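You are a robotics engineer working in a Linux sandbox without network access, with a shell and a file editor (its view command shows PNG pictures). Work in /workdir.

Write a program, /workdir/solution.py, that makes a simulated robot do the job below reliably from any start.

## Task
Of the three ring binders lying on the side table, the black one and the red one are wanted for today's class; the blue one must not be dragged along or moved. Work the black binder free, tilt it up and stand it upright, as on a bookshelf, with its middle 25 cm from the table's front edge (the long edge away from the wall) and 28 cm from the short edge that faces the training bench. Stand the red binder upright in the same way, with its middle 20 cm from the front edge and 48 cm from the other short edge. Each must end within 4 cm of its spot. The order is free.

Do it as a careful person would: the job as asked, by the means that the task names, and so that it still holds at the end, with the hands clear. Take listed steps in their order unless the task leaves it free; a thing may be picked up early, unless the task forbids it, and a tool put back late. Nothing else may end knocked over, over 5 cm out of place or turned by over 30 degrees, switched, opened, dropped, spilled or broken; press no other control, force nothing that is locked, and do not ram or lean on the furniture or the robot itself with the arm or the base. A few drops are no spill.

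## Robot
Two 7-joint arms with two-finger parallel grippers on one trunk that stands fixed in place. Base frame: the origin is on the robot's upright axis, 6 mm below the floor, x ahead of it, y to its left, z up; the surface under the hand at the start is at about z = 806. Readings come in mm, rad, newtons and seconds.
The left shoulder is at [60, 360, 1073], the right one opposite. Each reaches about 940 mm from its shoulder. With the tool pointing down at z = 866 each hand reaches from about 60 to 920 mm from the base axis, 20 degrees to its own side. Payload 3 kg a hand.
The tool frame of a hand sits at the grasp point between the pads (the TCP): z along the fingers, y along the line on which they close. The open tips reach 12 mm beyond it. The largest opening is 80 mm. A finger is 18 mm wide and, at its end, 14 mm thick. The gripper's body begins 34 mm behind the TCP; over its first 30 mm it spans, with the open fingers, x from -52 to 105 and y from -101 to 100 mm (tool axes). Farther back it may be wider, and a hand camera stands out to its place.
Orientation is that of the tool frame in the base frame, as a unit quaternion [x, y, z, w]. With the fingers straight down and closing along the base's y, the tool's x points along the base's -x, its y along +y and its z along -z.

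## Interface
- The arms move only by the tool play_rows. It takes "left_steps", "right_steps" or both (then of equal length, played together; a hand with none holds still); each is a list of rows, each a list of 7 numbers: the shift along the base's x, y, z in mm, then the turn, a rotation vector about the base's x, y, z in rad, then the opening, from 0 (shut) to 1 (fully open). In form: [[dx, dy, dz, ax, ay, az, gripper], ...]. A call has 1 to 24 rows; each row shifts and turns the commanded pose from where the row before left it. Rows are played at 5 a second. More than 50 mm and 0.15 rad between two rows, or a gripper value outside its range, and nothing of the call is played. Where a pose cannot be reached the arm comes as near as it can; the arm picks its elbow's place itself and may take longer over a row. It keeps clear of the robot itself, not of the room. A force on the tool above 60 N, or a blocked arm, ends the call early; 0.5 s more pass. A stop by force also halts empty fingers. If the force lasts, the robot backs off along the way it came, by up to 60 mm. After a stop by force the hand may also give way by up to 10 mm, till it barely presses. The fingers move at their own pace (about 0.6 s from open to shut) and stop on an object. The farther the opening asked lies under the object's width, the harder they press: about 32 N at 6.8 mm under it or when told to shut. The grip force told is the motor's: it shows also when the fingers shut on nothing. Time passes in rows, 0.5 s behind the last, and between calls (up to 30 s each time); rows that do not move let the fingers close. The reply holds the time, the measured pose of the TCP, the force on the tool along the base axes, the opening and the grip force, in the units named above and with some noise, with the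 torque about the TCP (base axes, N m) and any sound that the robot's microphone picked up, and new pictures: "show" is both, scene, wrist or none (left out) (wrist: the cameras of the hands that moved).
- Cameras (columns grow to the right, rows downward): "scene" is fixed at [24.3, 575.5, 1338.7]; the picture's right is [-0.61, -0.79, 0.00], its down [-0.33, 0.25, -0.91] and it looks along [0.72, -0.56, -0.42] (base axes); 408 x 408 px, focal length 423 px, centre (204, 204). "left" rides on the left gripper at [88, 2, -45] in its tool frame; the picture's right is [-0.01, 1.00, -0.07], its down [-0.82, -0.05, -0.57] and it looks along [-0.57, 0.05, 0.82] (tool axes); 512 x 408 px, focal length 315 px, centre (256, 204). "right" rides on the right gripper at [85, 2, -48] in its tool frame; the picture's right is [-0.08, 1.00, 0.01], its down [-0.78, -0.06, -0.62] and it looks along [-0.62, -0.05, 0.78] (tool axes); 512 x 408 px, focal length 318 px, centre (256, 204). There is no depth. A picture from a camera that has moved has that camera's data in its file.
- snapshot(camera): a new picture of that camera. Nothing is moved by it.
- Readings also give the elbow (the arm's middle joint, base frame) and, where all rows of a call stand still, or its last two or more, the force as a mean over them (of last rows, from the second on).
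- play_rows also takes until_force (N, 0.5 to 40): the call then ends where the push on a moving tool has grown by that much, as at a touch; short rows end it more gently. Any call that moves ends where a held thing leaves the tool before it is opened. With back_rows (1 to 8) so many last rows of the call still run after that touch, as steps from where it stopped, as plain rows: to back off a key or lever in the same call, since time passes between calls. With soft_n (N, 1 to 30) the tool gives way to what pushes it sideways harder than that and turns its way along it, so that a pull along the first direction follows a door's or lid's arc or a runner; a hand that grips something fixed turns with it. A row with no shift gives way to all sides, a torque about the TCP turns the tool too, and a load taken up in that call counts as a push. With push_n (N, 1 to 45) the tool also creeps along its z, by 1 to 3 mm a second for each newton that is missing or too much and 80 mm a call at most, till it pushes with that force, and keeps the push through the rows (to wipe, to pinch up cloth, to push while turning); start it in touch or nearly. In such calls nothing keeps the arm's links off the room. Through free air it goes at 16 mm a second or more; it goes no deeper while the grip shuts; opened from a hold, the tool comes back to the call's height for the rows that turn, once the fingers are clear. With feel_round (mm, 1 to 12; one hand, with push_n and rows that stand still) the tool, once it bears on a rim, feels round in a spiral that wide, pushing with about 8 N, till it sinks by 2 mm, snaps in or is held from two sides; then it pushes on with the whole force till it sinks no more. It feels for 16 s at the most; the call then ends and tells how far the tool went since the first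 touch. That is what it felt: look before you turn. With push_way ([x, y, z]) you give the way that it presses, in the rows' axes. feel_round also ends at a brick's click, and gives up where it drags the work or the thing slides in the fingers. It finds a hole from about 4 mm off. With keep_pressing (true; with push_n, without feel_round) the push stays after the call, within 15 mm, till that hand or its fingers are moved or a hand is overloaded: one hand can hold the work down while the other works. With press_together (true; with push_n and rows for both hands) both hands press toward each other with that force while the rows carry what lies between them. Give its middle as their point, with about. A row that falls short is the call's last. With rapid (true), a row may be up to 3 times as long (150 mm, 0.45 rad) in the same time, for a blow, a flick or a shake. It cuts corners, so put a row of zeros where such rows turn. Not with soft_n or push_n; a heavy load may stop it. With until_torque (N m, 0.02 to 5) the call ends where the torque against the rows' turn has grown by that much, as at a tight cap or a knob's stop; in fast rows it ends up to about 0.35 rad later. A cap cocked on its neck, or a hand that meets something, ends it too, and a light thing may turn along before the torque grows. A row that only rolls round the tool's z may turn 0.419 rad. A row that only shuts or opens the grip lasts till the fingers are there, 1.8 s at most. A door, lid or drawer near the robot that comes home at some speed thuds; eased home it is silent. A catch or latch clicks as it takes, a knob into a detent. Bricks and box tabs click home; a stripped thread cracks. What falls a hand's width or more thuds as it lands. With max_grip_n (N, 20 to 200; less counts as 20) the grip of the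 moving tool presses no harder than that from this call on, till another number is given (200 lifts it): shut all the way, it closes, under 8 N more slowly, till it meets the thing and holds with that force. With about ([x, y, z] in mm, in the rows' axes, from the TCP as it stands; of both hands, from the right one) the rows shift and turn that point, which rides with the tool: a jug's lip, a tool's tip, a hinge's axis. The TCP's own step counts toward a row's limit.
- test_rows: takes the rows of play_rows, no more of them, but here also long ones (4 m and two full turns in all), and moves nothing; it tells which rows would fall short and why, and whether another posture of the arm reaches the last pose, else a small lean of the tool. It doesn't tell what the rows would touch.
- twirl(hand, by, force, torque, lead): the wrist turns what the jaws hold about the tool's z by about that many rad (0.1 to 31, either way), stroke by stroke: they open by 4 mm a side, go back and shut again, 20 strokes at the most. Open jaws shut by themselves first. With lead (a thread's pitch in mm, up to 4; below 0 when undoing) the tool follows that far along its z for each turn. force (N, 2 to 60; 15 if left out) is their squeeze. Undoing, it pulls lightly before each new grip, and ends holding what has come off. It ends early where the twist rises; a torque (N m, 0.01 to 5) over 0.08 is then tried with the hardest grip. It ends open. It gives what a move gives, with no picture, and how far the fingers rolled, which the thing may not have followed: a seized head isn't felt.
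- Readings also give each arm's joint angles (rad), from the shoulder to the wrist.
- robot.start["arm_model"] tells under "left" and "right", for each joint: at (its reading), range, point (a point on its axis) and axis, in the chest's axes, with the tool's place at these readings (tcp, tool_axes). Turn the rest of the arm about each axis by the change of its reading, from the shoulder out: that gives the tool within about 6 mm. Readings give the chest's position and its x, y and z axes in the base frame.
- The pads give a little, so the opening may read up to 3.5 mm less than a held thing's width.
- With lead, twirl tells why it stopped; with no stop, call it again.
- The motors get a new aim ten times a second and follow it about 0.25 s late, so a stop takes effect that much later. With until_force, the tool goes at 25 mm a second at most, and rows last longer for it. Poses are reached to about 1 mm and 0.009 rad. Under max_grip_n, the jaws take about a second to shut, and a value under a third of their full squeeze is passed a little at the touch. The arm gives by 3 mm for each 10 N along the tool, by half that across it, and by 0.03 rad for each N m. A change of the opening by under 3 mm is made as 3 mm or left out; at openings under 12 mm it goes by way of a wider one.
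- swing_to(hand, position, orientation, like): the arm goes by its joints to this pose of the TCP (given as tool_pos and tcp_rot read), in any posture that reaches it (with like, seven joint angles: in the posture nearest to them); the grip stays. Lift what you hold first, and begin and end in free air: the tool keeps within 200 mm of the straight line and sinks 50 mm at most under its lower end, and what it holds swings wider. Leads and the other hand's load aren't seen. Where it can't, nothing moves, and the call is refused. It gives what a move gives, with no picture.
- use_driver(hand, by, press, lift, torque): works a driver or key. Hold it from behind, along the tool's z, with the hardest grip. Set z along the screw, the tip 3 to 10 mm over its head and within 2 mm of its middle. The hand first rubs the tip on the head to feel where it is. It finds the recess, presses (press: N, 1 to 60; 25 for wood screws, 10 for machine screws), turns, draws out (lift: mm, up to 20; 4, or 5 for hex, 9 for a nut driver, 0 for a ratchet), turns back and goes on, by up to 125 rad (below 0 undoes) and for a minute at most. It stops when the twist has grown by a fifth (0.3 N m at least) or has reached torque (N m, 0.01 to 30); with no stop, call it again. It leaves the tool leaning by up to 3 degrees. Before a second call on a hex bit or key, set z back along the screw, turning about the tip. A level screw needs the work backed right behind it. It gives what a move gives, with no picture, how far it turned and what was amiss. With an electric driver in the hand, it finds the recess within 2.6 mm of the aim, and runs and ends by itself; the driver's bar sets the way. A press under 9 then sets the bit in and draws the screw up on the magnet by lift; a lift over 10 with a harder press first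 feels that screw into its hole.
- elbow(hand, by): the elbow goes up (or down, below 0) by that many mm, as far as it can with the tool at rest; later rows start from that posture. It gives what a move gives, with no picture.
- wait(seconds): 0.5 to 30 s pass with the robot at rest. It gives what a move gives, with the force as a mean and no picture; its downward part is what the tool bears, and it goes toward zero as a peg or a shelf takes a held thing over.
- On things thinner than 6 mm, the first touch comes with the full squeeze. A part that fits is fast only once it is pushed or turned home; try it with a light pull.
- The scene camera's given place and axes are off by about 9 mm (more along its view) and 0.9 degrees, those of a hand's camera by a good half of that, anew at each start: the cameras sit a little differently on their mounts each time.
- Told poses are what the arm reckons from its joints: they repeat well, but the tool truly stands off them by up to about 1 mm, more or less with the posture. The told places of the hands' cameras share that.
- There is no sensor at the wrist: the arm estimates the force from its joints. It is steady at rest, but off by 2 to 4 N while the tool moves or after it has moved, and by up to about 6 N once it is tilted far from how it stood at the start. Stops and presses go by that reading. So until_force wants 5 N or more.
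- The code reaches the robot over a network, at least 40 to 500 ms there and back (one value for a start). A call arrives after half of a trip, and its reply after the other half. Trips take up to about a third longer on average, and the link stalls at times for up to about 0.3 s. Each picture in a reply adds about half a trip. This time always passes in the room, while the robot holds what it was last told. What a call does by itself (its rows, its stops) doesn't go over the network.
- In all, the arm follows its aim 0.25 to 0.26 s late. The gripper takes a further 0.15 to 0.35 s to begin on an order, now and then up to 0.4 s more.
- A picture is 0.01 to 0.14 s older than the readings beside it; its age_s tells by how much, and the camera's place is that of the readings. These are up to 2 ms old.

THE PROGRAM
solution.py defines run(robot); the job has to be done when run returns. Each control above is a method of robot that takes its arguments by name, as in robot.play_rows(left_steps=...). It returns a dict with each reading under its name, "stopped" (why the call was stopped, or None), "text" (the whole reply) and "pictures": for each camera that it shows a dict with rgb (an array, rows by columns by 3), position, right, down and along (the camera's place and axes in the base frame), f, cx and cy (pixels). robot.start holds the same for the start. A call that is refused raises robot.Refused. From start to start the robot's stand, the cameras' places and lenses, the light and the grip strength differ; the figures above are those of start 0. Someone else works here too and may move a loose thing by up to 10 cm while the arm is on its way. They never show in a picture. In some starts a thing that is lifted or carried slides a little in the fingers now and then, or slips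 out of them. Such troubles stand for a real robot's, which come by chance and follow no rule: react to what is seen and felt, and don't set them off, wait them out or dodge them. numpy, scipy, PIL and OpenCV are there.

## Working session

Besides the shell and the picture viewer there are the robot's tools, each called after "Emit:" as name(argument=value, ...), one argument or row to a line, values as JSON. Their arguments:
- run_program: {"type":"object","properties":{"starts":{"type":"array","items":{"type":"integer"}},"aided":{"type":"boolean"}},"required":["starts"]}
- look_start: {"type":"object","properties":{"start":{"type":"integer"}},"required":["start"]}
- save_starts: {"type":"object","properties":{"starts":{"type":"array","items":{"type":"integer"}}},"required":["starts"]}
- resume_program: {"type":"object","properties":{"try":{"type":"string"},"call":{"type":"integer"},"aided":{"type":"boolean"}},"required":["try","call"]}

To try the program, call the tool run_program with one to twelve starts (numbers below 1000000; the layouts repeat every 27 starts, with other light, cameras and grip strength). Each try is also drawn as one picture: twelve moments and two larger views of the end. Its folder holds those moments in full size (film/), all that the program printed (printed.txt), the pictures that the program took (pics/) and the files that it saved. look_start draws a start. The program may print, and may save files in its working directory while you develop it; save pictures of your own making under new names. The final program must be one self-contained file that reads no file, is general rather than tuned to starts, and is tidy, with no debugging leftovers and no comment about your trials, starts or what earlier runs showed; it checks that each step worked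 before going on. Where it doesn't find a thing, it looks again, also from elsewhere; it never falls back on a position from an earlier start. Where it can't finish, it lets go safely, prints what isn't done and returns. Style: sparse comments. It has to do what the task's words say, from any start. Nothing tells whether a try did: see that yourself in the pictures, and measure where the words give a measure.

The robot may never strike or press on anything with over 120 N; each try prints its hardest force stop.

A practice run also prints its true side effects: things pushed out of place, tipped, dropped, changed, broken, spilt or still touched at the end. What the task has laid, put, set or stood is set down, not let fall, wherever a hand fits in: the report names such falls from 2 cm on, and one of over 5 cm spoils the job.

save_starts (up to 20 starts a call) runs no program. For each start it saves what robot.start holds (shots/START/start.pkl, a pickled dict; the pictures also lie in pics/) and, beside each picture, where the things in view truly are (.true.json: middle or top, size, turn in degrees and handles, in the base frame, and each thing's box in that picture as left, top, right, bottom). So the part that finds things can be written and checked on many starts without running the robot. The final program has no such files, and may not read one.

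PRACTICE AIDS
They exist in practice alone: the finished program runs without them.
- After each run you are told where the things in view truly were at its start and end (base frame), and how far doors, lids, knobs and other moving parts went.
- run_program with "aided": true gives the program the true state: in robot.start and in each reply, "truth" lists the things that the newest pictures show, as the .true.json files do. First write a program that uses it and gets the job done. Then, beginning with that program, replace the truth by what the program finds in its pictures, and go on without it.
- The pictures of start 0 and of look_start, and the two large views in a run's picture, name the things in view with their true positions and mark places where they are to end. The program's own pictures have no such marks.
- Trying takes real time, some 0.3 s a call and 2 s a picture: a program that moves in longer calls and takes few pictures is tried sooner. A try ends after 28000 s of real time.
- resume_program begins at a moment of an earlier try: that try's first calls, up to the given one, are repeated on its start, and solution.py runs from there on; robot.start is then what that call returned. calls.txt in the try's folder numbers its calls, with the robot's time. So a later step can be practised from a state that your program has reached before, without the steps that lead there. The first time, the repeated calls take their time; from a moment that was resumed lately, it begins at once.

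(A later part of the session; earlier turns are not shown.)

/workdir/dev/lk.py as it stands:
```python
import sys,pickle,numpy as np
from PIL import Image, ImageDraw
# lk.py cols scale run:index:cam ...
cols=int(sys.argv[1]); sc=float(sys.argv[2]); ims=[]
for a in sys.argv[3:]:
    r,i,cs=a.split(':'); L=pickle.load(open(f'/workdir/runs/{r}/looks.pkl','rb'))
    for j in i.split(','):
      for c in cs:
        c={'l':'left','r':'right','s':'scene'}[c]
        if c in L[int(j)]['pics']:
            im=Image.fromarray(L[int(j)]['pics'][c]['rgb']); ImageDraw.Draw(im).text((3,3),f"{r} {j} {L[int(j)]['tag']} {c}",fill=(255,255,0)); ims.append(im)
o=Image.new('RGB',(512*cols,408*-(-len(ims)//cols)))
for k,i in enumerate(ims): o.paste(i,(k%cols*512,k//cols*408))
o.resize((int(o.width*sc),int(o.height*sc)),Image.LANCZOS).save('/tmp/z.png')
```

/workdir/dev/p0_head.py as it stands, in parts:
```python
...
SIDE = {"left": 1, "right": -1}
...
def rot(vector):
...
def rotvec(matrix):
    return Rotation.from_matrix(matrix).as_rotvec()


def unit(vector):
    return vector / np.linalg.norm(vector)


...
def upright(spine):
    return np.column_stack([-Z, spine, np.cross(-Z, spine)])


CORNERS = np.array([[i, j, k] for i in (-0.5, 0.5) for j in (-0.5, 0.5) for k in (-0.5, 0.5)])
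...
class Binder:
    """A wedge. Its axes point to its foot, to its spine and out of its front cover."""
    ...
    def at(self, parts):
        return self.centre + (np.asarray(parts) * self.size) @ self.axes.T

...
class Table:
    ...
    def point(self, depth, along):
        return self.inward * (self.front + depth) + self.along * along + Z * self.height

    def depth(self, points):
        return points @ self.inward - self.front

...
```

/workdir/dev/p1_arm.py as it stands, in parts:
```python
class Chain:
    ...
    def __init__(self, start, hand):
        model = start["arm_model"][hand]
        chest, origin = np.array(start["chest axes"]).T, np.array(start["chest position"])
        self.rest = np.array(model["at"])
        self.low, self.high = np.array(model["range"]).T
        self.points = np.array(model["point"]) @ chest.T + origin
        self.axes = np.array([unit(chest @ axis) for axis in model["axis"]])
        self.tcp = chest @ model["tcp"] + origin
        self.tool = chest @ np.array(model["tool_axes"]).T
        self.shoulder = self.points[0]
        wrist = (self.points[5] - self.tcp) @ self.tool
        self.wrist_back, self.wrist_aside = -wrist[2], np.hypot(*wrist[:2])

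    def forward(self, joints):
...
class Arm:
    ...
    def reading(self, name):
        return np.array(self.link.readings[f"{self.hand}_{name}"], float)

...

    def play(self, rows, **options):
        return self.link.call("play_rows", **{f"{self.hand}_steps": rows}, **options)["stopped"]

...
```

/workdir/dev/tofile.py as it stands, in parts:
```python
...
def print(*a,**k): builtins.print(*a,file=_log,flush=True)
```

```bash
cd /workdir; tail -18 runs/009_start10/log.txt | cut -c1-190 | head -13; echo; sed -n '9,34p' runs/009_start12/log.txt | grep -v '^\[' | cut -c1-190
```

```text
   36.2 r  [441.0, 48.9, 901.8] f [-1.4, 0.5, 0.7] w 79.9 0.1 q [ 0.8   0.62  0.43  2.14 -1.74  1.75  1.14] 
LOOK pregrasp 36.2 [([639.0, 32.0, 898.0], 85.0, 90), ([697.0, 84.0, 826.0], 85.0, 90), ([706.0, -216.0, 826.0], 85.0, 90)]
   38.2 r go [451.5, 49.0, 900.6] f [-3.2, 0.5, -0.4] w 79.9 0.1 q [ 0.78  0.62  0.42  2.12 -1.75  1.74  1.13] 
   40.8 r  [497.0, 43.7, 900.6] f [-2.7, 1.6, -1.1] w 79.9 0.1 q [ 0.75  0.64  0.37  2.08 -1.82  1.68  1.1 ] 
   42.7 r grip [496.9, 43.6, 900.6] f [-2.7, -0.6, 5.5] w 67.2 26.2 q [ 0.75  0.64  0.36  2.08 -1.83  1.68  1.11] 
LOOK gripped 42.7 [([639.0, 32.0, 898.0], 81.0, 90), ([697.0, 84.0, 826.0], 85.0, 90), ([706.0, -216.0, 826.0], 85.0, 90)]
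   48.5 r  [678.6, -127.2, 1193.4] f [-1.3, 1.3, -8.3] w 67.2 25.8 q [ 0.15  0.29  0.38  1.44 -0.48  1.4  -0.79] 
   50.2 r  [725.9, -193.8, 1196.9] f [-1.0, -1.1, -8.2] w 67.2 25.4 q [ 0.14  0.62  0.33  0.86 -0.42  1.81 -1.06] 
LOOK tilted 50.2 [([723.0, -187.0, 1049.0], 170.0, 1), ([697.0, 84.0, 826.0], 85.0, 90), ([706.0, -216.0, 826.0], 85.0, 90)]
   54.2 r  [809.9, -428.0, 1197.2] f [-0.6, 0.0, -7.4] w 67.2 26.2 q [-0.42  0.56  0.51  1.09 -0.3   1.29 -3.01] 
LOOK carried 54.2 [([803.0, -433.0, 1050.0], -97.0, 1), ([697.0, 84.0, 826.0], 85.0, 90), ([706.0, -216.0, 826.0], 85.0, 90)]
   55.3 r  [808.3, -427.7, 1176.2] f [0.2, 0.1, -0.9] w 17.3 0.1 q [-0.47  0.55  0.56  1.18 -0.33  1.22 -3.  ] stopped in row 1 (right hand): the held thing left the tool; the commanded pose
SETBACK the right hand fell short (stopped in row 1 (right hand): the held thing left the tool; the commanded pose is now the measured one)

   16.7 r work_free/go [658.8, -23.3, 992.0] f [-0.2, -0.5, 1.4] w 0.0 37.8 q [ 0.31  0.48  0.21  1.62 -0.02  1.    0.52] 
LOOK above 16.7 [([649.0, -20.0, 912.0], 92.0, 90), ([643.0, 164.0, 835.0], 92.0, 90), ([653.0, -125.0, 835.0], 92.0, 90)]
   20.7 r work_free/feel [658.5, -23.5, 963.4] f [0.8, 0.2, -0.7] w 0.0 37.6 q [ 0.32  0.51  0.21  1.65 -0.03  0.94  0.52] stopped in row 13 (right hand): the force on the tool changed by as
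touch err 0.5399940131228451
   24.2 r work_free [609.9, -26.6, 963.3] f [10.7, -1.8, 11.2] w 0.0 38.3 q [ 0.33  0.38  0.23  1.87 -0.02  0.85  0.54] 
   25.1 r work_free/go [604.5, -24.8, 984.2] f [-2.3, -0.9, -1.7] w 0.0 37.8 q [ 0.32  0.35  0.23  1.86 -0.    0.9   0.54] 
   27.2 r work_free/go [498.9, -23.7, 1191.2] f [0.1, -1.2, -2.4] w 80.0 0.0 q [ 0.37 -0.04  0.28  1.8   0.01  1.38  0.64] 
LOOK freed 27.2 [([643.0, -20.0, 912.0], 92.0, 90), ([643.0, 164.0, 835.0], 92.0, 90), ([653.0, -125.0, 835.0], 92.0, 90)]
   30.8 r swing [523.3, -40.1, 1095.3] f [-0.4, 0.3, -1.4] w 80.0 0.0 q [ 0.38 -0.13  0.36  2.33 -1.33  0.76  0.3 ] 
LOOK arc 30.8 [([643.0, -20.0, 912.0], 92.0, 90), ([643.0, 164.0, 835.0], 92.0, 90), ([653.0, -125.0, 835.0], 92.0, 90)]
   34.2 r  [450.2, -26.2, 914.9] f [-0.3, 1.2, -2.3] w 80.0 0.1 q [ 0.59  0.42  0.5   2.44 -1.91  1.63  1.29] 
LOOK pregrasp 34.2 [([643.0, -20.0, 912.0], 92.0, 90), ([643.0, 164.0, 835.0], 92.0, 90), ([653.0, -125.0, 835.0], 92.0, 90)]
   35.9 r go [460.1, -26.9, 915.3] f [1.1, 0.7, -2.7] w 80.0 0.1 q [ 0.58  0.42  0.48  2.43 -1.92  1.62  1.27] 
   37.8 r  [476.9, -25.5, 914.8] f [0.0, 1.2, -3.2] w 80.0 0.1 q [ 0.57  0.44  0.46  2.4  -1.95  1.6   1.26] stopped in row 6 (right hand): the force on the tool changed by as much as was as
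   40.2 r grip [476.2, -26.3, 914.9] f [-3.7, 0.4, -3.0] w 72.0 49.3 q [ 0.57  0.44  0.46  2.4  -1.95  1.61  1.26] 
LOOK gripped 40.2 [([643.0, -21.0, 912.0], 92.0, 90), ([643.0, 164.0, 835.0], 92.0, 90), ([653.0, -125.0, 835.0], 92.0, 90)]
   43.3 r  [574.0, -48.9, 1086.0] f [0.3, -0.1, -0.9] w 21.8 0.0 q [ 0.29 -0.02  0.36  2.24 -1.39  0.7   0.28] stopped in row 11 (right hand): the held thing left the tool; the commanded pos
SETBACK the right hand fell short (stopped in row 11 (right hand): the held thing left the tool; the commanded pose is now the measured one)
LOOK setback 43.3 [([711.0, -31.0, 911.0], 92.0, 90), ([643.0, 164.0, 835.0], 92.0, 90), ([664.0, -124.0, 835.0], 91.0, 90)]
   45.9 r park/grip [574.1, -48.9, 1086.0] f [0.1, 0.2, -0.2] w 80.0 0.0 q [ 0.29 -0.02  0.36  2.23 -1.39  0.7   0.28] 
   47.2 r park [574.3, -49.7, 1190.1] f [1.2, -0.8, -2.9] w 80.0 0.1 q [ 0.3  -0.15  0.35  2.15 -1.12  0.74 -0.03] 
```

```bash
cd /workdir; python3 dev/lk.py 4 0.7 009_start6:-1:rl 008_start5:-1:rl 009_start3:5:rl 009_start3:14:rl 009_start12:-1:rl 009_start1:10:rl; grep -h "touch err" runs/009*/log.txt | awk '{printf "%.1f ",$3}'
```

```text
0.1 0.1 0.3 0.1 -0.6 0.6 0.7 0.5 -0.2 0.5 1.0 0.1 0.6 0.2 0.0 -0.1 1.3 1.4 0.0 0.5 -1.1 -0.4 
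```

View /tmp/z.png

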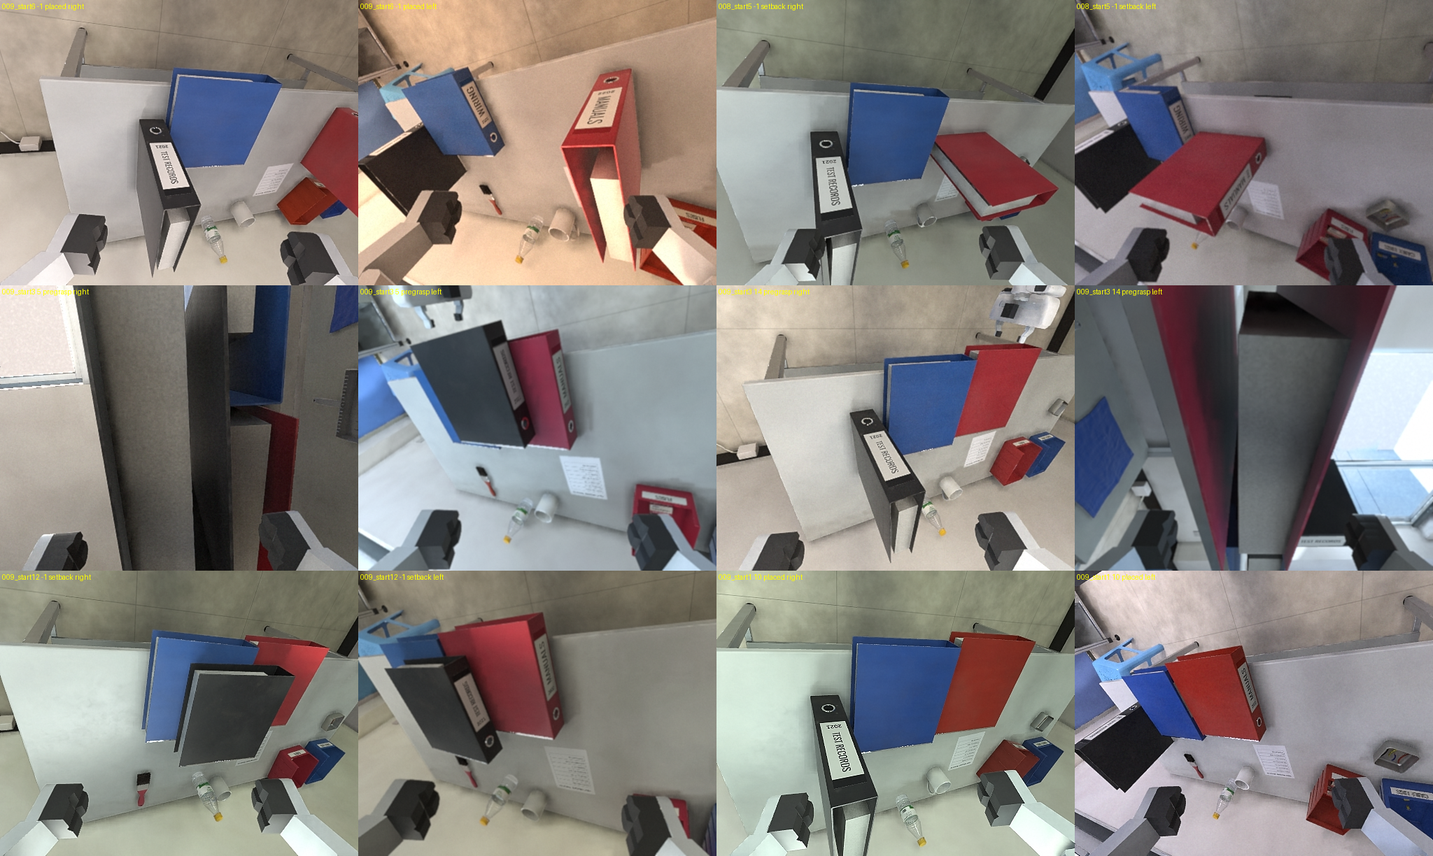

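```bash
cd /workdir/dev; cat > p2_see.py <<'E'

COLOURS = ("black", "red", "blue")
A4_BINDER = np.array([318.0, 285.0, 78.0])
TABLE_HEIGHT_GUESS = 800.0

# Top end, foot, open edge, spine, back cover, front cover; corners anticlockwise from outside.
FACES = np.array([[0, 1, 3, 2], [4, 6, 7, 5], [0, 4, 5, 1], [2, 3, 7, 6], [0, 2, 6, 4], [1, 5, 7, 3]])
SPINE, COVERS = 3, (4, 5)
FACE_OF = {(face[k - 1], face[k]): index for index, face in enumerate(FACES) for k in range(4)}
EDGES = [(a, b, face, FACE_OF[b, a]) for (a, b), face in FACE_OF.items() if a < b]


def ramp(value, zero, one):
    return np.clip((value - zero) / (one - zero), 0, 1)


def sample(image, pixels):
    columns = np.clip(np.rint(pixels[..., 0]), 0, image.shape[1] - 1).astype(int)
    rows = np.clip(np.rint(pixels[..., 1]), 0, image.shape[0] - 1).astype(int)
    return image[rows, columns]


def profile(image, pixels):
    return cv2.remap(image, pixels.astype(np.float32), None, cv2.INTER_LINEAR, borderMode=cv2.BORDER_REPLICATE)


def facing(corners, eye):
    a, b, c = (corners[..., FACES[:, k], :] for k in range(3))
    return np.sum(np.cross(b - a, c - a) * (eye - a), axis=-1) > 0


def screened(points, eye, binders):
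    """Which points the binders hide from the eye."""
    result = np.zeros(len(points), bool)
    for binder in binders:
        start, ray = (points - binder.centre) @ binder.axes, (eye - points) @ binder.axes + 1e-9
        low, high = (-binder.size / 2 - start) / ray, (binder.size / 2 - start) / ray
        result |= np.maximum(np.minimum(low, high).max(1), 0.025) < np.minimum(np.maximum(low, high).min(1), 1)
    return result


class View:
    """A picture, white-balanced and sorted by the binders' colours, with the robot masked out."""

    def __init__(self, camera, picture, mounts, spheres):
        self.camera, self.mounts = camera, mounts
        self.told_eye = np.array(picture["position"], float)
        self.told_axes = np.column_stack([picture["right"], picture["down"], picture["along"]])
        self.focal, self.middle = picture["f"], np.array([picture["cx"], picture["cy"]]) - 0.5
        rgb = cv2.GaussianBlur(np.asarray(picture["rgb"], np.float32), (0, 0), 0.8)
        self.extent = np.array(rgb.shape[1::-1])
        self.free = self.unmasked(spheres)

        pixels = rgb[self.free][::7]
        shade = pixels.min(1)
        low, high = np.percentile(shade, [60, 92])
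        self.rgb = rgb / np.maximum(np.median(pixels[(shade >= low) & (shade <= high)], axis=0), 1)
        r, g, b = np.moveaxis(self.rgb, 2, 0)
        red = ramp((r - np.maximum(g, (g + b) / 2)) / (r + 0.12), 0.22, 0.36)
        blue = ramp((b - np.maximum(r, (r + g) / 2)) / (b + 0.12), 0.2, 0.32)
        black = ramp(self.rgb.max(2), 0.56, 0.42) * (1 - red) * (1 - blue)
        self.colour = {"black": black, "red": red, "blue": blue}

    def unmasked(self, spheres):
        grid = np.stack(np.meshgrid(*(np.arange(1.5, size, 4) for size in self.extent)), axis=-1)
        rays = np.dstack([(grid - self.middle) / self.focal, np.ones(grid.shape[:2])]) @ self.told_axes.T
        rays /= np.linalg.norm(rays, axis=2, keepdims=True)
        offsets = spheres[:, :3] - self.told_eye
        tangent = np.sum(offsets ** 2, axis=1) - spheres[:, 3] ** 2
        hit = (rays @ offsets[tangent > 0].T > np.sqrt(tangent[tangent > 0])).any(2)
        return cv2.resize(hit.astype(np.uint8), tuple(self.extent.tolist()), interpolation=cv2.INTER_NEAREST) == 0

    @property
    def eye(self):
        return self.told_eye + self.told_axes @ self.mounts[self.camera][:3]

    def project(self, points):
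        local = (points - self.eye) @ (self.told_axes @ rot(self.mounts[self.camera][3:]))
        depth = np.maximum(local[..., 2], 20)
        return local[..., :2] / depth[..., None] * self.focal + self.middle, depth

    def shows(self, pixels):
        return ((pixels > 1) & (pixels < self.extent - 2)).all(-1) & sample(self.free, pixels)

    def bare(self):
        """Where neither a binder nor the robot is near."""
        busy = (sum(self.colour.values()) > 0.6) | ~self.free
        return cv2.dilate(busy.astype(np.uint8), np.ones((9, 9), np.uint8)) == 0

    def row_sums(self, name):
        """Running sums of the evidence for a binder, for faces with paper or a label and for covers."""
        own = self.colour[name]
        plain = np.clip(1 - sum(self.colour.values()), 0, 1)
        other = sum(self.colour[n] for n in ("red", "blue") if n != name)
        maps = [own - 0.15 * plain - 0.5 * other, own - plain - 0.6 * other]
        return [np.cumsum(np.pad((m * self.free)[1:-1, 1:-1], 1), axis=1) for m in maps]

    def evidence(self, sums, corners):
        """The evidence inside the outline of each candidate wedge, by Green's theorem."""
        pixels, depth = self.project(corners)
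        front = facing(corners, self.eye)
        steps = ((np.arange(10) + 0.5) / 10)[:, None]
        total = np.zeros(len(corners))
        for a, b, left, right in EDGES:
            run = pixels[:, b] - pixels[:, a] + 1e-6
            ends = np.sort(np.clip(([0, self.extent[1] - 1] - pixels[:, a, 1:]) / run[:, 1:], 0, 1), axis=1)
            start, run = pixels[:, a] + run * ends[:, :1], run * (ends[:, 1:] - ends[:, :1])
            along = start[:, None] + run[:, None] * steps
            for face, sign in ((left, -1), (right, 1)):
                seen = front[:, face]
                total[seen] += sign * run[seen, 1] * sample(sums[face in COVERS], along[seen]).mean(1)
        return total * (depth.min(1) > 40) * (np.linalg.norm(self.eye - [700, 0, 900]) / self.focal) ** 2

    def find_edge(self, points, direction, inside, reach, name=None):
        """Seeks a colour step across a model edge. Gives which points have one, its pixel and its normal."""
        pixels, depth = self.project(points)
        tangent = self.project(points + unit(direction))[0] - pixels
        normal = tangent[:, ::-1] * [1, -1] / (np.linalg.norm(tangent, axis=1, keepdims=True) + 1e-9)
        normal *= np.sign(np.sum(normal * (pixels - self.project(inside)[0]), axis=1, keepdims=True))
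        width = np.clip(reach * self.focal / np.median(depth), 3, 30)
        offsets = np.arange(-width - 3, width + 3.1, 0.5)
        line = pixels[:, None] + normal[:, None] * offsets[:, None]
        rgb = profile(self.rgb, line)
        strength = ndimage.gaussian_filter1d(np.linalg.norm(rgb[:, 8:-4] - rgb[:, 4:-8], axis=2), 1, axis=1)
        score = strength * (strength >= ndimage.maximum_filter1d(strength, 5, axis=1))
        score[:, [0, -1]] = 0
        if name:
            own = profile(self.colour[name], line)
            score *= ramp(own[:, :-12] - own[:, 12:], 0.15, 0.6)
        score *= np.exp(-0.7 * (offsets[6:-6] / width) ** 2)
        found = (score.max(1) > 0.03) & self.shows(line).all(1)
        target = pixels + normal * offsets[6:-6][score.argmax(1), None]
        return found, target[found], normal[found]


def table_marks(view, table, reach):
    """Edge measurements of the table's front edge and ends, as (view, model points, pixels, normals)."""
    bare, marks = view.bare(), []
    parts, depths = np.linspace(0.01, 0.99, 70), np.linspace(15, 300, 16)
    edges = [(np.c_[0 * parts, parts], table.along)] + [(np.c_[depths, 0 * depths + k], table.inward) for k in (0, 1)]
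    for places, direction in edges:
        places = places[sample(bare, view.project(table.at(places))[0])]
        if len(places):
            found, pixels, normals = view.find_edge(table.at(places), direction, table.at([200, 0.5]), reach)
            marks.append((view, places[found], pixels, normals))
    return marks


def binder_marks(view, name, binder, others, reach):
    """Edge measurements of a binder's outline and covers, and how many were sought."""
    corners, marks, sought = binder.corners, [], 0
    front = facing(corners, view.eye)
    for a, b, *faces in EDGES:
        seen = [face for face in faces if front[face]]
        if not seen or max(faces) < SPINE or (len(seen) == 2 and SPINE in faces and max(faces) > SPINE):
            continue
        count = int(np.linalg.norm(corners[b] - corners[a]) / 18)
        parts = CORNERS[a] + (CORNERS[b] - CORNERS[a]) * ((np.arange(count) + 0.5) / count)[:, None]
        points = binder.at(parts)
        parts = parts[view.shows(view.project(points)[0]) & ~screened(points, view.eye, others)]
        if len(parts):
            inside = corners[FACES[max(seen)]].mean(0)
            found, pixels, normals = view.find_edge(binder.at(parts), corners[b] - corners[a], inside, reach, name)
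            marks.append((view, parts[found], pixels, normals))
            sought += len(parts)
    return marks, sought


def likeness(views, name, binder, others):
    """How well the label, the paper block and the bare boards lie where this pose has them."""
    def patch(along, across, through):
        return np.stack(np.meshgrid(*(np.linspace(*span) for span in (along, across, through))), -1).reshape(-1, 3)

    patches = [(3, -1, patch((-0.33, 0.08, 8), (0.5, 0.5, 1), (-0.22, 0.22, 3))),
               (3, 1, patch((0.19, 0.47, 8), (0.5, 0.5, 1), (-0.3, 0.3, 2))),
               (3, 1, patch((-0.47, -0.44, 2), (0.5, 0.5, 1), (-0.3, 0.3, 4))),
               (2, -1, patch((-0.42, 0.42, 10), (-0.46, -0.46, 1), (0.05, 0.2, 2))),
               (2, 1, patch((-0.42, 0.42, 10), (-0.48, -0.46, 2), (-0.33, -0.33, 1)))]
    for face, end in ((0, -0.47), (1, 0.47)):
        patches += [(face, -1, patch((end, end, 1), (-0.42, 0.22, 8), (0.05, 0.2, 2))),
                    (face, 1, patch((end, end, 1), (0.36, 0.47, 4), (0.0, 0.3, 2))),
                    (face, 1, patch((end, end, 1), (-0.2, 0.4, 8), (-0.36, -0.36, 1)))]
    total = 0.0
    for view in views:
        front = facing(binder.corners, view.eye)
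        for face, sign, parts in patches:
            points = binder.at(parts)
            pixels = view.project(points)[0]
            seen = view.shows(pixels) & ~screened(points, view.eye, others) & front[face]
            slant = abs(unit(view.eye - points.mean(0)) @ binder.axes[:, face // 2])
            total += sign * slant * np.sum(2 * sample(view.colour[name], pixels[seen]) - 1)
    return total


def search_binder(views, name, size, table):
    """The lying or standing pose whose outline best covers the binder's colour in all views."""
    sums = [view.row_sums(name) for view in views]

    def axes_of(poses, base):
        turn = Rotation.from_rotvec(poses[:, 5:6] * Z) * Rotation.from_rotvec(poses[:, 3:6] * [1, 1, 0])
        return turn.as_matrix() @ base

    def rate(poses, base):
        corners = poses[:, None, :3] + (CORNERS * size) @ axes_of(poses, base).transpose(0, 2, 1)
        areas = np.array([view.evidence(s, corners) for view, s in zip(views, sums)])
        return np.sum(areas / np.sqrt(np.abs(areas) + 3e4), axis=0) - 100 * np.sum(poses[:, 3:5] ** 2, axis=1)

    places = np.array([table.point(depth, along) for depth in np.arange(0, 421, 35)
                       for along in np.arange(table.right, table.left - 200, 35)])
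    random = np.random.default_rng(0)
    results = []
    for base, height in ((np.eye(3), size[2]), (upright(Y), size[0])):
        poses = np.vstack([np.c_[places + Z * (height / 2 + layer * size[2]), np.tile([0, 0, yaw], (len(places), 1))]
                           for layer in (0, 0.9) for yaw in table.yaw + np.arange(8) * np.pi / 8])
        scores = rate(poses, base)
        for _ in range(3):
            best, spread = poses[scores.argmax()], np.array([18, 18, 8, 0.04, 0.03, 0.12])
            scores[np.linalg.norm((poses - best) * [1, 1, 1, 0, 0, 80], axis=1) < 65] = -np.inf
            for _ in range(9):
                trials = best + random.normal(size=(160, 6)) * spread
                best, spread = trials[np.argsort(rate(trials, base))[-12:]].mean(0), spread * 0.78
            results.append((rate(best[None], base)[0], Binder(best[:3], axes_of(best[None], base)[0], size)))
    return max(results, key=lambda result: result[0])[1]


def search_table(views):
    """The table's front edge and both ends, or None if one of them does not show."""
    smooth = [cv2.GaussianBlur(view.rgb, (0, 0), 1.2) for view in views]
    bare = [view.bare() for view in views]

    def contrast(points, across):
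        total, count = np.zeros(points.shape[:-1]), np.zeros(points.shape[:-1])
        for view, image, mask in zip(views, smooth, bare):
            pixels = [view.project(points + across * offset)[0] for offset in (-12, -4, 4, 12)]
            seen = np.all([view.shows(p) & sample(mask, p) for p in pixels[::3]], axis=0)
            a, b, c, d = (sample(image, p) for p in pixels)
            step = np.minimum(np.linalg.norm(c - b, axis=-1), np.linalg.norm(d - a, axis=-1))
            total += seen * step ** 2 / (step ** 2 + 0.1 ** 2)
            count += seen
        return total, count

    fronts, alongs = np.arange(400, 780, 3.0), np.arange(-1000, 1200, 3.0)
    lines = []
    for yaw in np.radians(np.arange(-15, 15.1, 0.5)):
        inward, along = rot(Z * yaw).T[:2]
        points = fronts[:, None, None] * inward + alongs[100:-80:12, None] * along + Z * TABLE_HEIGHT_GUESS
        total = contrast(points, inward)[0].sum(1)
        lines.append((total.max(), yaw, fronts[total.argmax()]))
    _, yaw, front = max(lines)
    table = Table(TABLE_HEIGHT_GUESS, yaw, front, 0.0, 0.0)

    edge = table.point(0, alongs[:, None])
    total, count = (ndimage.uniform_filter1d(v, 25) for v in contrast(edge, table.inward))
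    rim = total / np.maximum(count, 0.5)
    total, count = contrast(edge[:, None] + np.arange(15, 260, 12)[:, None] * table.inward, table.along)
    side = total.sum(1) / np.maximum(count.sum(1), 15)
    for end, sign in SIDE.items():
        score = side * (np.roll(rim, 15 * sign) - 0.7 * np.roll(rim, -15 * sign)) * (alongs * sign > 250)
        if score.max() < 0.06:
            return None
        setattr(table, end, alongs[score.argmax()])
    return table


class World:
    """What is known of the table and the binders, and how the cameras truly sit on their mounts."""

    def __init__(self):
        self.mounts = {camera: np.zeros(6) for camera in ("left", "right", "scene")}
        self.size = A4_BINDER
        self.table = None
        self.binders = {}

    def others(self, name):
        return [binder for other, binder in self.binders.items() if other != name]

    def survey(self, views):
        self.table, self.binders = search_table([view for view in views if view.camera != "scene"]), {}
        if self.table is None:
            return False
        self.binders = {name: search_binder(views, name, self.size, self.table) for name in COLOURS}
        for name in COLOURS:
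            self.orient(views, name, None)
        for reach in (26, 16, 9, 5):
            self.fit(views, COLOURS, reach, calibrate=True)
        return all(self.agreement(views, name) > 0.5 for name in COLOURS)

    def locate(self, views, name):
        """Seeks a binder afresh; tells whether it was found."""
        before = self.binders[name]
        self.binders[name] = search_binder(views, name, self.size, self.table)
        self.orient(views, name, before)
        if self.track(views, name):
            return True
        self.binders[name] = before
        return False

    def track(self, views, name):
        for reach in (18, 10, 5):
            self.fit(views, [name], reach)
        return self.agreement(views, name) > 0.45

    def orient(self, views, name, before):
        """Picks, of the poses with much the same outline, the one that looks right."""
        binder = self.binders[name]
        quarters = (0, 2) if binder.standing else range(4)
        options = [replace(binder, axes=binder.axes @ rot(Z * k * np.pi / 2) @ rot(X * flip * np.pi))
                   for k in quarters for flip in (0, 1)]
        scores = [likeness(views, name, option, self.others(name))
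                  + (0 if before is None else 3 * np.trace(option.axes.T @ before.axes)) for option in options]
        self.scores = np.sort(scores)[::-1]
        self.binders[name] = options[np.argmax(scores)]

    def agreement(self, views, name):
        """The share of a binder's edges that show where they are thought to be."""
        found = sought = 0
        for view in views:
            marks, count = binder_marks(view, name, self.binders[name], self.others(name), 5)
            found, sought = found + sum(len(mark[1]) for mark in marks), sought + count
        return found / max(sought, 30)

    def fit(self, views, names, reach, calibrate=False):
        """Moves binders onto the edges seen; to calibrate, also their size, the table and the mounts."""
        binders, table, marks = dict(self.binders), self.table, []
        for view in views:
            found = {n: binder_marks(view, n, binders[n], self.others(n), reach)[0] for n in names}
            if calibrate and view.camera != "scene":
                found["table"] = table_marks(view, table, min(reach, 14))
            marks += [(name, view, *(np.vstack(part) for part in list(zip(*some))[1:]))
                      for name, some in found.items() if some]
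        soles = {n: CORNERS[np.argsort(binders[n].corners[:, 2])[:4]] for n in names}
        grounded = [n for n in names if binders[n].at(soles[n])[:, 2].max() < table.height + 32]
        spread = {camera: np.repeat([3.5, 0.006], 3) * (2 if camera == "scene" else 1) for camera in self.mounts}

        def residuals(x):
            extra = x[6 * len(names):]
            if calibrate:
                self.size = A4_BINDER + extra[:3] * [12, 12, 3.5]
                for k, camera in enumerate(self.mounts):
                    self.mounts[camera] = extra[3 + 6 * k:9 + 6 * k] * spread[camera]
                self.table = Table(TABLE_HEIGHT_GUESS + extra[21] * 10, table.yaw + extra[22] / 500,
                                   *(extra[23:] + [table.front, table.right, table.left]))
            for name, change in zip(names, x[:6 * len(names)].reshape(-1, 6)):
                start = binders[name]
                self.binders[name] = Binder(start.centre + change[:3], rot(change[3:] / 200) @ start.axes, self.size)
            things = dict(self.binders, table=self.table)
            misses = np.concatenate([np.sum((view.project(things[name].at(parts))[0] - pixels) * normals, axis=1)
                                     for name, view, parts, pixels, normals in marks] + [[0]])
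            rests = [self.binders[n].at(soles[n])[:, 2] - self.table.height for n in grounded]
            scale = reach / 6
            robust = np.sign(misses) * scale * np.sqrt(np.log1p((misses / scale) ** 2))
            return np.concatenate([robust / 2, x[:6 * len(names)] / 20, extra[:22], *rests])

        start = np.zeros(6 * len(names))
        if calibrate:
            start = np.concatenate([start, (self.size - A4_BINDER) / [12, 12, 3.5],
                                    *(self.mounts[camera] / spread[camera] for camera in self.mounts),
                                    [(table.height - TABLE_HEIGHT_GUESS) / 10, 0, 0, 0, 0]])
        residuals(least_squares(residuals, start, max_nfev=12, x_scale=5).x)

E
python3 - <<'E'
s=open('p0_head.py').read()
s=s.replace("""    def depth(self, points):""","""    def at(self, places):
        \"\"\"Points given as depth in mm and share of the way from the right end to the left.\"\"\"
        places = np.asarray(places, float)
        return self.point(places[..., :1], self.right + places[..., 1:] * (self.left - self.right))

    def depth(self, points):""")
open('p0_head.py','w').write(s)
s=open('p1_arm.py').read()
s=s.replace("""    def play(self, rows""","""    def spheres(self):
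        \"\"\"Spheres (x, y, z, radius) that cover the arm and its hand.\"\"\"
        position, tool = self.position, self.tool
        joints = self.chain.forward(self.joints)[2]
        spine = [joints[0] - Z * 330, *joints[[0, 2, 3, 4]], position - tool[:, 2] * 235, position - tool[:, 2] * 135]
        result = [np.c_[np.linspace(a, b, 7), np.full(7, 80)] for a, b in zip(spine, spine[1:])]
        half = self.reading("width") / 2
        hand = [[0, y, -68, 44] for y in (-75, -38, 0, 38, 75)] + [[80, 0, -50, 34]]
        hand += [[0, sign * (half + out), z, radius] for sign in (-1, 1)
                 for out, z, radius in ((7, 3, 17), (13, -12, 17), (17, -26, 18))]
        hand = np.array(hand, float)
        return np.vstack(result + [np.c_[position + hand[:, :3] @ tool.T, hand[:, 3]]])

    def play(self, rows""")
open('p1_arm.py','w').write(s)
E
cat > off.py <<'E'
import pickle,sys,time,glob
from PIL import Image
for f in ('p0_head.py','p1_arm.py','p2_see.py'): exec(compile(open('/workdir/dev/'+f).read(),f,'exec'))
np.set_printoptions(precision=1,suppress=True,linewidth=200)
ST=pickle.load(open('/workdir/shots/0/start.pkl','rb'))
class FL: pass
def views_of(rec,W,cams=None):
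    l=FL(); l.readings=dict(ST); l.readings.update(rec['readings'])
    sp=np.vstack([Arm(l,h).spheres() for h in SIDE])
    return [View(c,p,W.mounts,sp) for c,p in rec['pics'].items() if cams is None or c in cams]
def draw(views,W,fn='/tmp/z.png',cols=3,cls=False,sc=1):
    ims=[]
    for v in views:
        im=np.clip(v.rgb*190,0,255).astype(np.uint8).copy()
        if cls: im=(np.dstack([v.colour['red'],v.colour['black'],v.colour['blue']])*200).astype(np.uint8).copy()
        im[~v.free]=im[~v.free]//2+np.array([60,0,60],np.uint8)
        for n,b in W.binders.items():
            p=v.project(b.corners)[0]; fr=facing(b.corners,v.eye)
            for a,c,f1,f2 in EDGES:
                if fr[f1] or fr[f2]: cv2.line(im,tuple(np.rint(p[a]).astype(int).tolist()),tuple(np.rint(p[c]).astype(int).tolist()),(0,255,0) if 3 not in(f1,f2) else (0,255,255),1)
            for m in binder_marks(v,n,b,W.others(n),5)[0]:
                for q in m[2]: cv2.circle(im,tuple(np.rint(q).astype(int).tolist()),1,(255,255,0),-1)
        if W.table:
            P=np.vstack([np.linspace([0,0],[0,1],200),np.linspace([0,0],[400,0],50),np.linspace([0,1],[400,1],50)])
            for q in v.project(W.table.at(P))[0]: cv2.circle(im,tuple(np.rint(q).astype(int).tolist()),0,(255,0,255),-1)
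        o=np.zeros((408,512,3),np.uint8); o[:,:im.shape[1]]=im; ims.append(o)
    while len(ims)%cols: ims.append(ims[0]*0)
    im=Image.fromarray(np.vstack([np.hstack(ims[i:i+cols]) for i in range(0,len(ims),cols)]))
    im.resize((int(im.width*sc),int(im.height*sc)),Image.LANCZOS).save(fn)
def tb(rec): return dict(zip(COLOURS,[x for x in rec['truth'] if 'binder' in x['name']]))
E
cat > t1.py <<'E'
from off import *
for d in sys.argv[1:]:
    L=pickle.load(open(d+'/looks.pkl','rb')); W=World(); t0=time.time()
    V=views_of(L[0],W)+views_of(L[1],W,('left','right'))
    o=W.orient; ms=[]
    def orient(*a): o(*a); ms.append(W.scores[0]-W.scores[1])
    W.orient=orient
    ok=W.survey(V); T=tb(L[0]); del W.orient
    if W.table is None: print(d,'no table'); draw(V,W); continue
    tt=[x for r in L for x in r['truth'] if 'table top' in x['name']]
    print(d[-7:],ok,'%.0fs'%(time.time()-t0),'tab',W.table.at([370,.5])-tt[0]['top'] if tt else '','len %.0f'%(W.table.left-W.table.right),'sz',W.size-T['red']['size'][::-1],
      *[f"{W.binders[n].centre-T[n]['centre']} {np.degrees(np.linalg.norm(rotvec(W.binders[n].axes@rot(-Z*W.table.yaw)))):.0f} {W.agreement(V,n):.2f}" for n in COLOURS],np.round(ms))
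    pickle.dump((W.mounts,W.size,vars(W.table),{n:vars(b) for n,b in W.binders.items()}),open('/tmp/w_'+d.split('/')[-1]+'.pkl','wb'))
    draw(V,W)
E
python3 t1.py ../runs/009_start{0,1,4,6}
```

```text
_start0 False 4s tab [-7.8 -4.2 -1.9] len 1494 sz [-5.8 -0.2 -2. ] [-5.6 -0.9  7.8] 177 0.84 [199.5 497.6 197. ] 119 0.02 [-6.5  0.7  3.6] 180 0.89 [1. 3. 1.]
_start1 True 5s tab [-5.8  4.5 -4.4] len 1503 sz [-1.7  1.5 -2.3] [-0.3  2.  -4.7] 2 0.83 [ 0.1  2.9 -5.3] 2 0.88 [-25.8  28.8  -0.1] 180 0.62 [25. 12.  6.]
_start4 True 4s tab [-6.5  4.8 -0.3] len 1497 sz [-3.  -0.3  2.4] [-1.3  0.1  6.7] 180 0.70 [-0.8  3.7  1. ] 2 0.71 [-0.2  2.4  0.9] 2 0.72 [2. 4. 6.]
_start6 True 5s tab [-7.3 -4.6  6. ] len 1491 sz [-3.4 -2.5 -4.1] [-3.2 -2.2  4. ] 1 0.86 [-2.8 -1.1  4.3] 2 0.81 [-7.1  1.7  9.4] 180 0.95 [ 1. 17.  7.]
```

```bash
cd /workdir/dev; python3 t1.py ../runs/009_start0 >/dev/null
```

```text
(no output)
```

View /tmp/z.png

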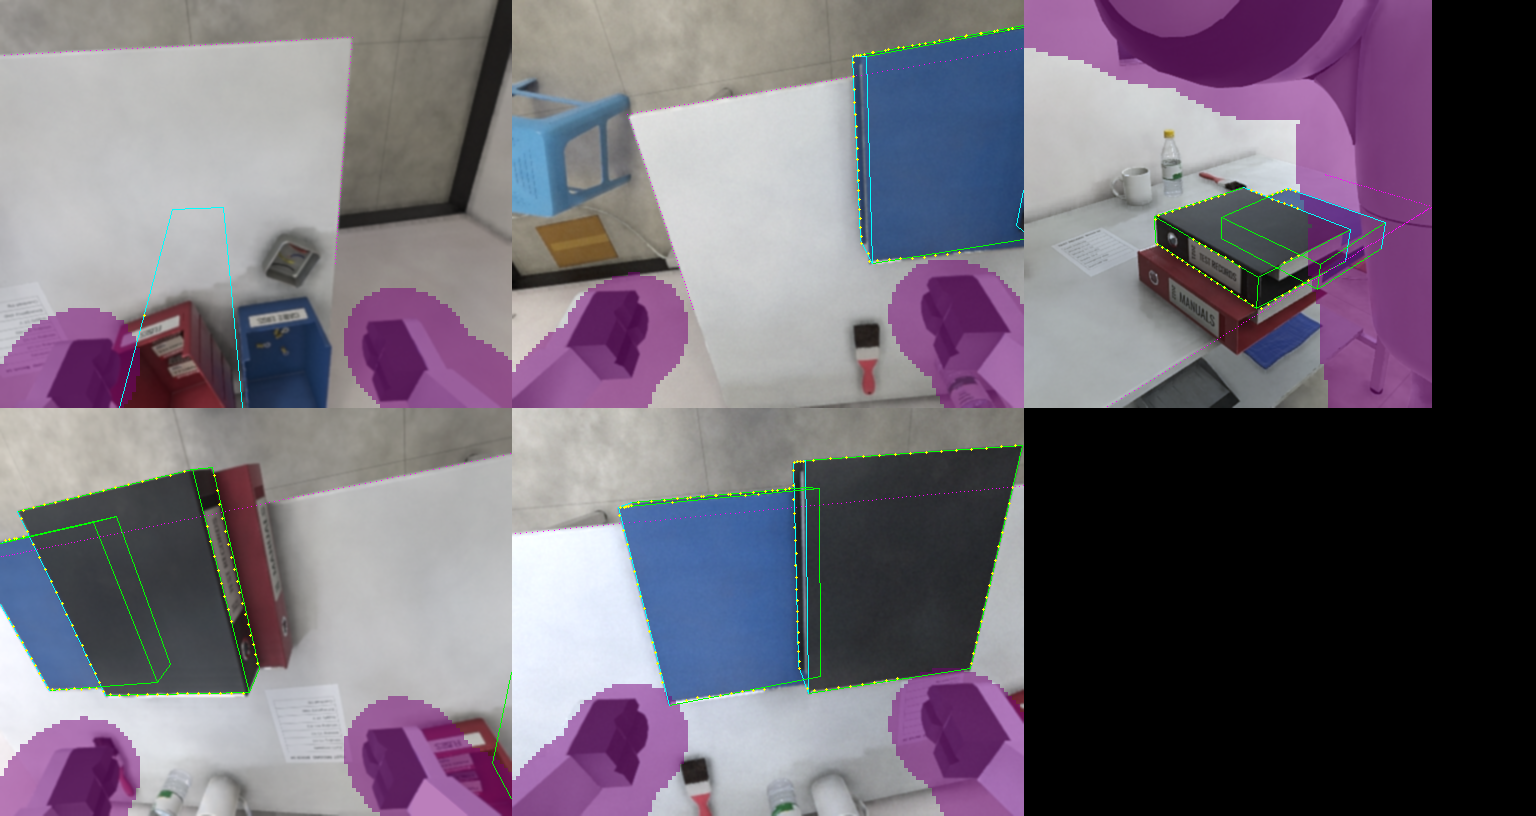

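```bash
cd /workdir/dev; python3 - <<'E'
s=open('p2_see.py').read()
a=s.index('def likeness'); b=s.index('def search_binder')
s=s[:a]+'''def likeness(views, name, binder, others):
    """How well the label and the paper block show where this pose has them."""
    paper = Binder(binder.at([0, -0.09, 0.21]), binder.axes, binder.size * [0.93, 0.74, 0.53])
    lengthwise, through = np.mgrid[-0.46:0.46:24j, -0.36:0.4:6j].reshape(2, -1)
    total = 0.0
    for view in views:
        shade = view.rgb.min(2)
        board = np.median(np.r_[shade[(view.colour[name] > 0.8) & view.free], 0.2])
        for face in np.flatnonzero(facing(binder.corners, view.eye)[:4]):
            parts = np.c_[lengthwise, lengthwise, through]
            parts[:, face // 2] = face % 2 - 0.5
            points = binder.at(parts)
            pixels = view.project(points)[0]
            if face == SPINE:
                expected = (np.abs(lengthwise + 0.125) < 0.255) & (np.abs(through) < 0.35)
            else:
                expected = meets(paper, points, points - view.eye)
            light = ramp(sample(shade, pixels), 1.15 * board + 0.03, 1.5 * board + 0.08)
            seen = view.shows(pixels) & ~screened(points, view.eye, others)
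            slant = abs(unit(view.eye - points.mean(0)) @ binder.axes[:, face // 2])
            total += slant * np.sum(seen * (2 * expected - 1) * (2 * light - 1))
    return total


'''+s[b:]
a=s.index('def screened'); b=s.index('class View')
s=s[:a]+'''def meets(box, points, rays):
    start, rays = (points - box.centre) @ box.axes, rays @ box.axes + 1e-9
    low, high = (-box.size / 2 - start) / rays, (box.size / 2 - start) / rays
    return np.maximum(np.minimum(low, high).max(1), 0.025) < np.minimum(np.maximum(low, high).min(1), 1)


def screened(points, eye, binders):
    return np.any([meets(binder, points, eye - points) for binder in binders], axis=0)


'''+s[b:]
s=s.replace("(np.linalg.norm(self.eye - [700, 0, 900]) / self.focal) ** 2","(depth.mean(1) / self.focal) ** 2")
s=s.replace('''def search_binder(views, name, size, table):
    """The lying or standing pose whose outline best covers the binder's colour in all views."""''','''def search_binder(views, name, size, table, postures):
    """Poses whose outline covers the binder's colour in all views, the best first."""''')
s=s.replace('''    for base, height in ((np.eye(3), size[2]), (upright(Y), size[0])):
''','''    for base in postures:
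        height = np.abs(base[2]) @ size
''')
s=s.replace("    return max(results, key=lambda result: result[0])[1]\n\n\ndef search_table","    return [binder for _, binder in sorted(results, key=lambda result: -result[0])]\n\n\ndef search_table")
a=s.index("        self.binders = {name: search_binder"); b=s.index("    def track")
s=s[:a]+'''        self.binders = {name: search_binder(views, name, self.size, self.table, [LYING])[0] for name in COLOURS}
        for reach in (26, 18, 12, 8, 5):
            for name in COLOURS:
                self.orient(views, name, None)
            self.fit(views, COLOURS, reach, calibrate=True)
        return all(self.agreement(views, name) > 0.5 for name in COLOURS)

    def locate(self, views, name):
        """Seeks a binder afresh; tells whether it was found."""
        before = self.binders[name]
        for self.binders[name] in search_binder(views, name, self.size, self.table, [LYING, STANDING]):
            for reach in (24, 16):
                self.orient(views, name, before)
                self.fit(views, [name], reach)
            if self.track(views, name):
                return True
        self.binders[name] = before
        return False

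'''+s[b:]
s=s.replace("3 * np.trace","8 * np.trace")
s=s.replace("TABLE_HEIGHT_GUESS = 800.0\n","TABLE_HEIGHT_GUESS = 800.0\nLYING, STANDING = np.eye(3), upright(Y)\n")
open('p2_see.py','w').write(s)
s=open('t1.py').read()
s=s.replace("views_of(L[1],W,('left','right'))","views_of(L[1],W,('left','right'))+views_of(L[2],W,[h for h in SIDE if L[2]['readings'][h+'_tool_pos'][2]>1150])").replace("np.round(ms)","np.round(ms[:3]+ms[-3:]).astype(int)")
open('t1.py','w').write(s)
E
python3 t1.py ../runs/009_start* ../runs/008_start{5,17} ../runs/007_start{7,13}
```

```text
_start0 False 11s tab [-6.9 -5.2  3.2] len 1493 sz [-7.  24.1 -0.4] [-3.1  5.6 16.6] 90 0.32 [ -2.3 -33.1   4. ] 2 0.40 [-7.   9.5  3.9] 2 0.88 [36 18  9 44 25 16]
_start1 False 11s tab [-6.4  2.2 -0.9] len 1492 sz [-11.7  44.9  -0.6] [-0.6 12.   0.4] 3 0.27 [ -7.2 -22.2  -1.1] 2 0.67 [-5.9 25.8 -1.1] 90 0.74 [33 21 14 30 39 30]
start10 True 11s tab [-4.6  1.3 -2.3] len 1499 sz [-6.  -5.5  0.8] [ 0.1 -2.9 -1. ] 2 0.80 [-0.  -9.6 -2. ] 2 0.73 [ 2.9 -1.1 -2. ] 2 0.77 [ 2  0  1 55 73 45]
start11 True 11s tab [-5.5  1.2 -2.3] len 1504 sz [ 0.1 23.9 -2.4] [  0.5 -12.3  -7. ] 7 0.67 [  0.3 -11.1  -2.3] 2 0.73 [-0.1 10.6 -2.1] 2 0.65 [17 21 24 64 19  5]
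start12 True 12s tab [-4.6 -4.6 -3.1] len 1505 sz [-2.   2.3 -2.4] [ 0.3 -5.7 -3.8] 5 0.78 [ 1.2 -7.1 -4. ] 2 0.77 [-0.2 -6.5 -4. ] 2 0.69 [31 18 10 20 16  7]
_start2 True 11s tab [-9.1 -1.5 -0.8] len 1497 sz [-3.   0.3 -2.7] [-3.5 -0.2 -2.5] 1 0.76 [-2.9 -0.7 -1.7] 2 0.76 [-3.7 -0.7 -1.6] 2 0.88 [ 14  39  33  51 100  22]
start20 True 12s tab [-9.3  4.3  1.7] len 1499 sz [-2.6  0.  -2.2] [-5.4  2.5  1.2] 2 0.82 [-5.3  1.6  0.2] 2 0.82 [-4.6  2.6  0.2] 2 0.92 [14 15 32 46 78  7]
_start3 False 11s tab [  17.3 -286.4    2.3] len 930 sz [-4.2  4.8 -2.9] [  2.6  10.5 -18.6] 90 0.13 [ 0.1 -4.7  0.7] 2 0.54 [-0.1 -0.5  6.6] 180 0.89 [17 37 36 19 37 16]
_start4 True 11s tab [-6.   5.2  1. ] len 1497 sz [-3.  -0.4 -0.2] [-0.6  1.7  1.1] 5 0.79 [-0.2  3.4  1. ] 2 0.73 [0.5 1.9 0.9] 2 0.71 [ 42  31   8 117  78  21]
_start6 True 11s tab [-6.2 -0.6  2.9] len 1496 sz [-3.9 -1.2 -3. ] [-1.8  0.9  1.3] 2 0.87 [-1.5  1.6  1.8] 2 0.83 [-2.6  1.2  1.5] 2 0.96 [83  1 14 37 13 16]
_start8 False 11s tab [ -1.  -12.1   1. ] len 1487 sz [-8.5 14.   2.4] [ -7.8 -12.7   8.4] 90 0.40 [423.3 350.1 125. ] 177 0.14 [1.4 2.4 1.5] 2 0.83 [11 11 20  6 18 24]
_start9 False 11s tab [-11.7   2.7   3. ] len 1495 sz [-4.5 -1.8 -5.1] [ 7.1 11.2 15.9] 90 0.33 [537.6 431.8   0.7] 60 0.31 [-6.3 -0.9  0.8] 2 0.81 [19  4  7 67 39 17]
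_start5 True 11s tab [-8.5 -3.  -5.8] len 1504 sz [-3.6 43.9 -0.9] [ -1.1 -24.   -5.6] 91 0.50 [ -0.5 -22.8  -5.4] 2 0.66 [-1.  17.5 -5.6] 2 0.81 [40 40  2 24 42  2]
start17 False 11s tab [-8.3 -2.5  0.4] len 1494 sz [-5.  -1.  -2.3] [-2.4 -2.6 -0.2] 1 0.87 [-2.5 -3.  -0. ] 2 0.73 [-16.2  19.5   5.6] 180 0.35 [23 86  1 81 97 17]
_start7 False 11s tab [-8.4 -7.   2.2] len 1499 sz [-14.2  12.2  -3.8] [ -6.6 -11.1  -1.4] 90 0.36 [ -8.7 -13.7   0.8] 180 0.62 [-10.   -2.7   6.1] 180 0.63 [ 6  0 14 21  3  4]
start13 True 11s tab [-1.7 -7.3 -4.9] len 1496 sz [-5.3 16.8 -0.5] [  0.8 -16.1  -4.5] 4 0.53 [  0.9 -16.7  -4.9] 2 0.68 [ 2.8  1.9 -5. ] 2 0.63 [ 6 24  1 31 16 10]
```

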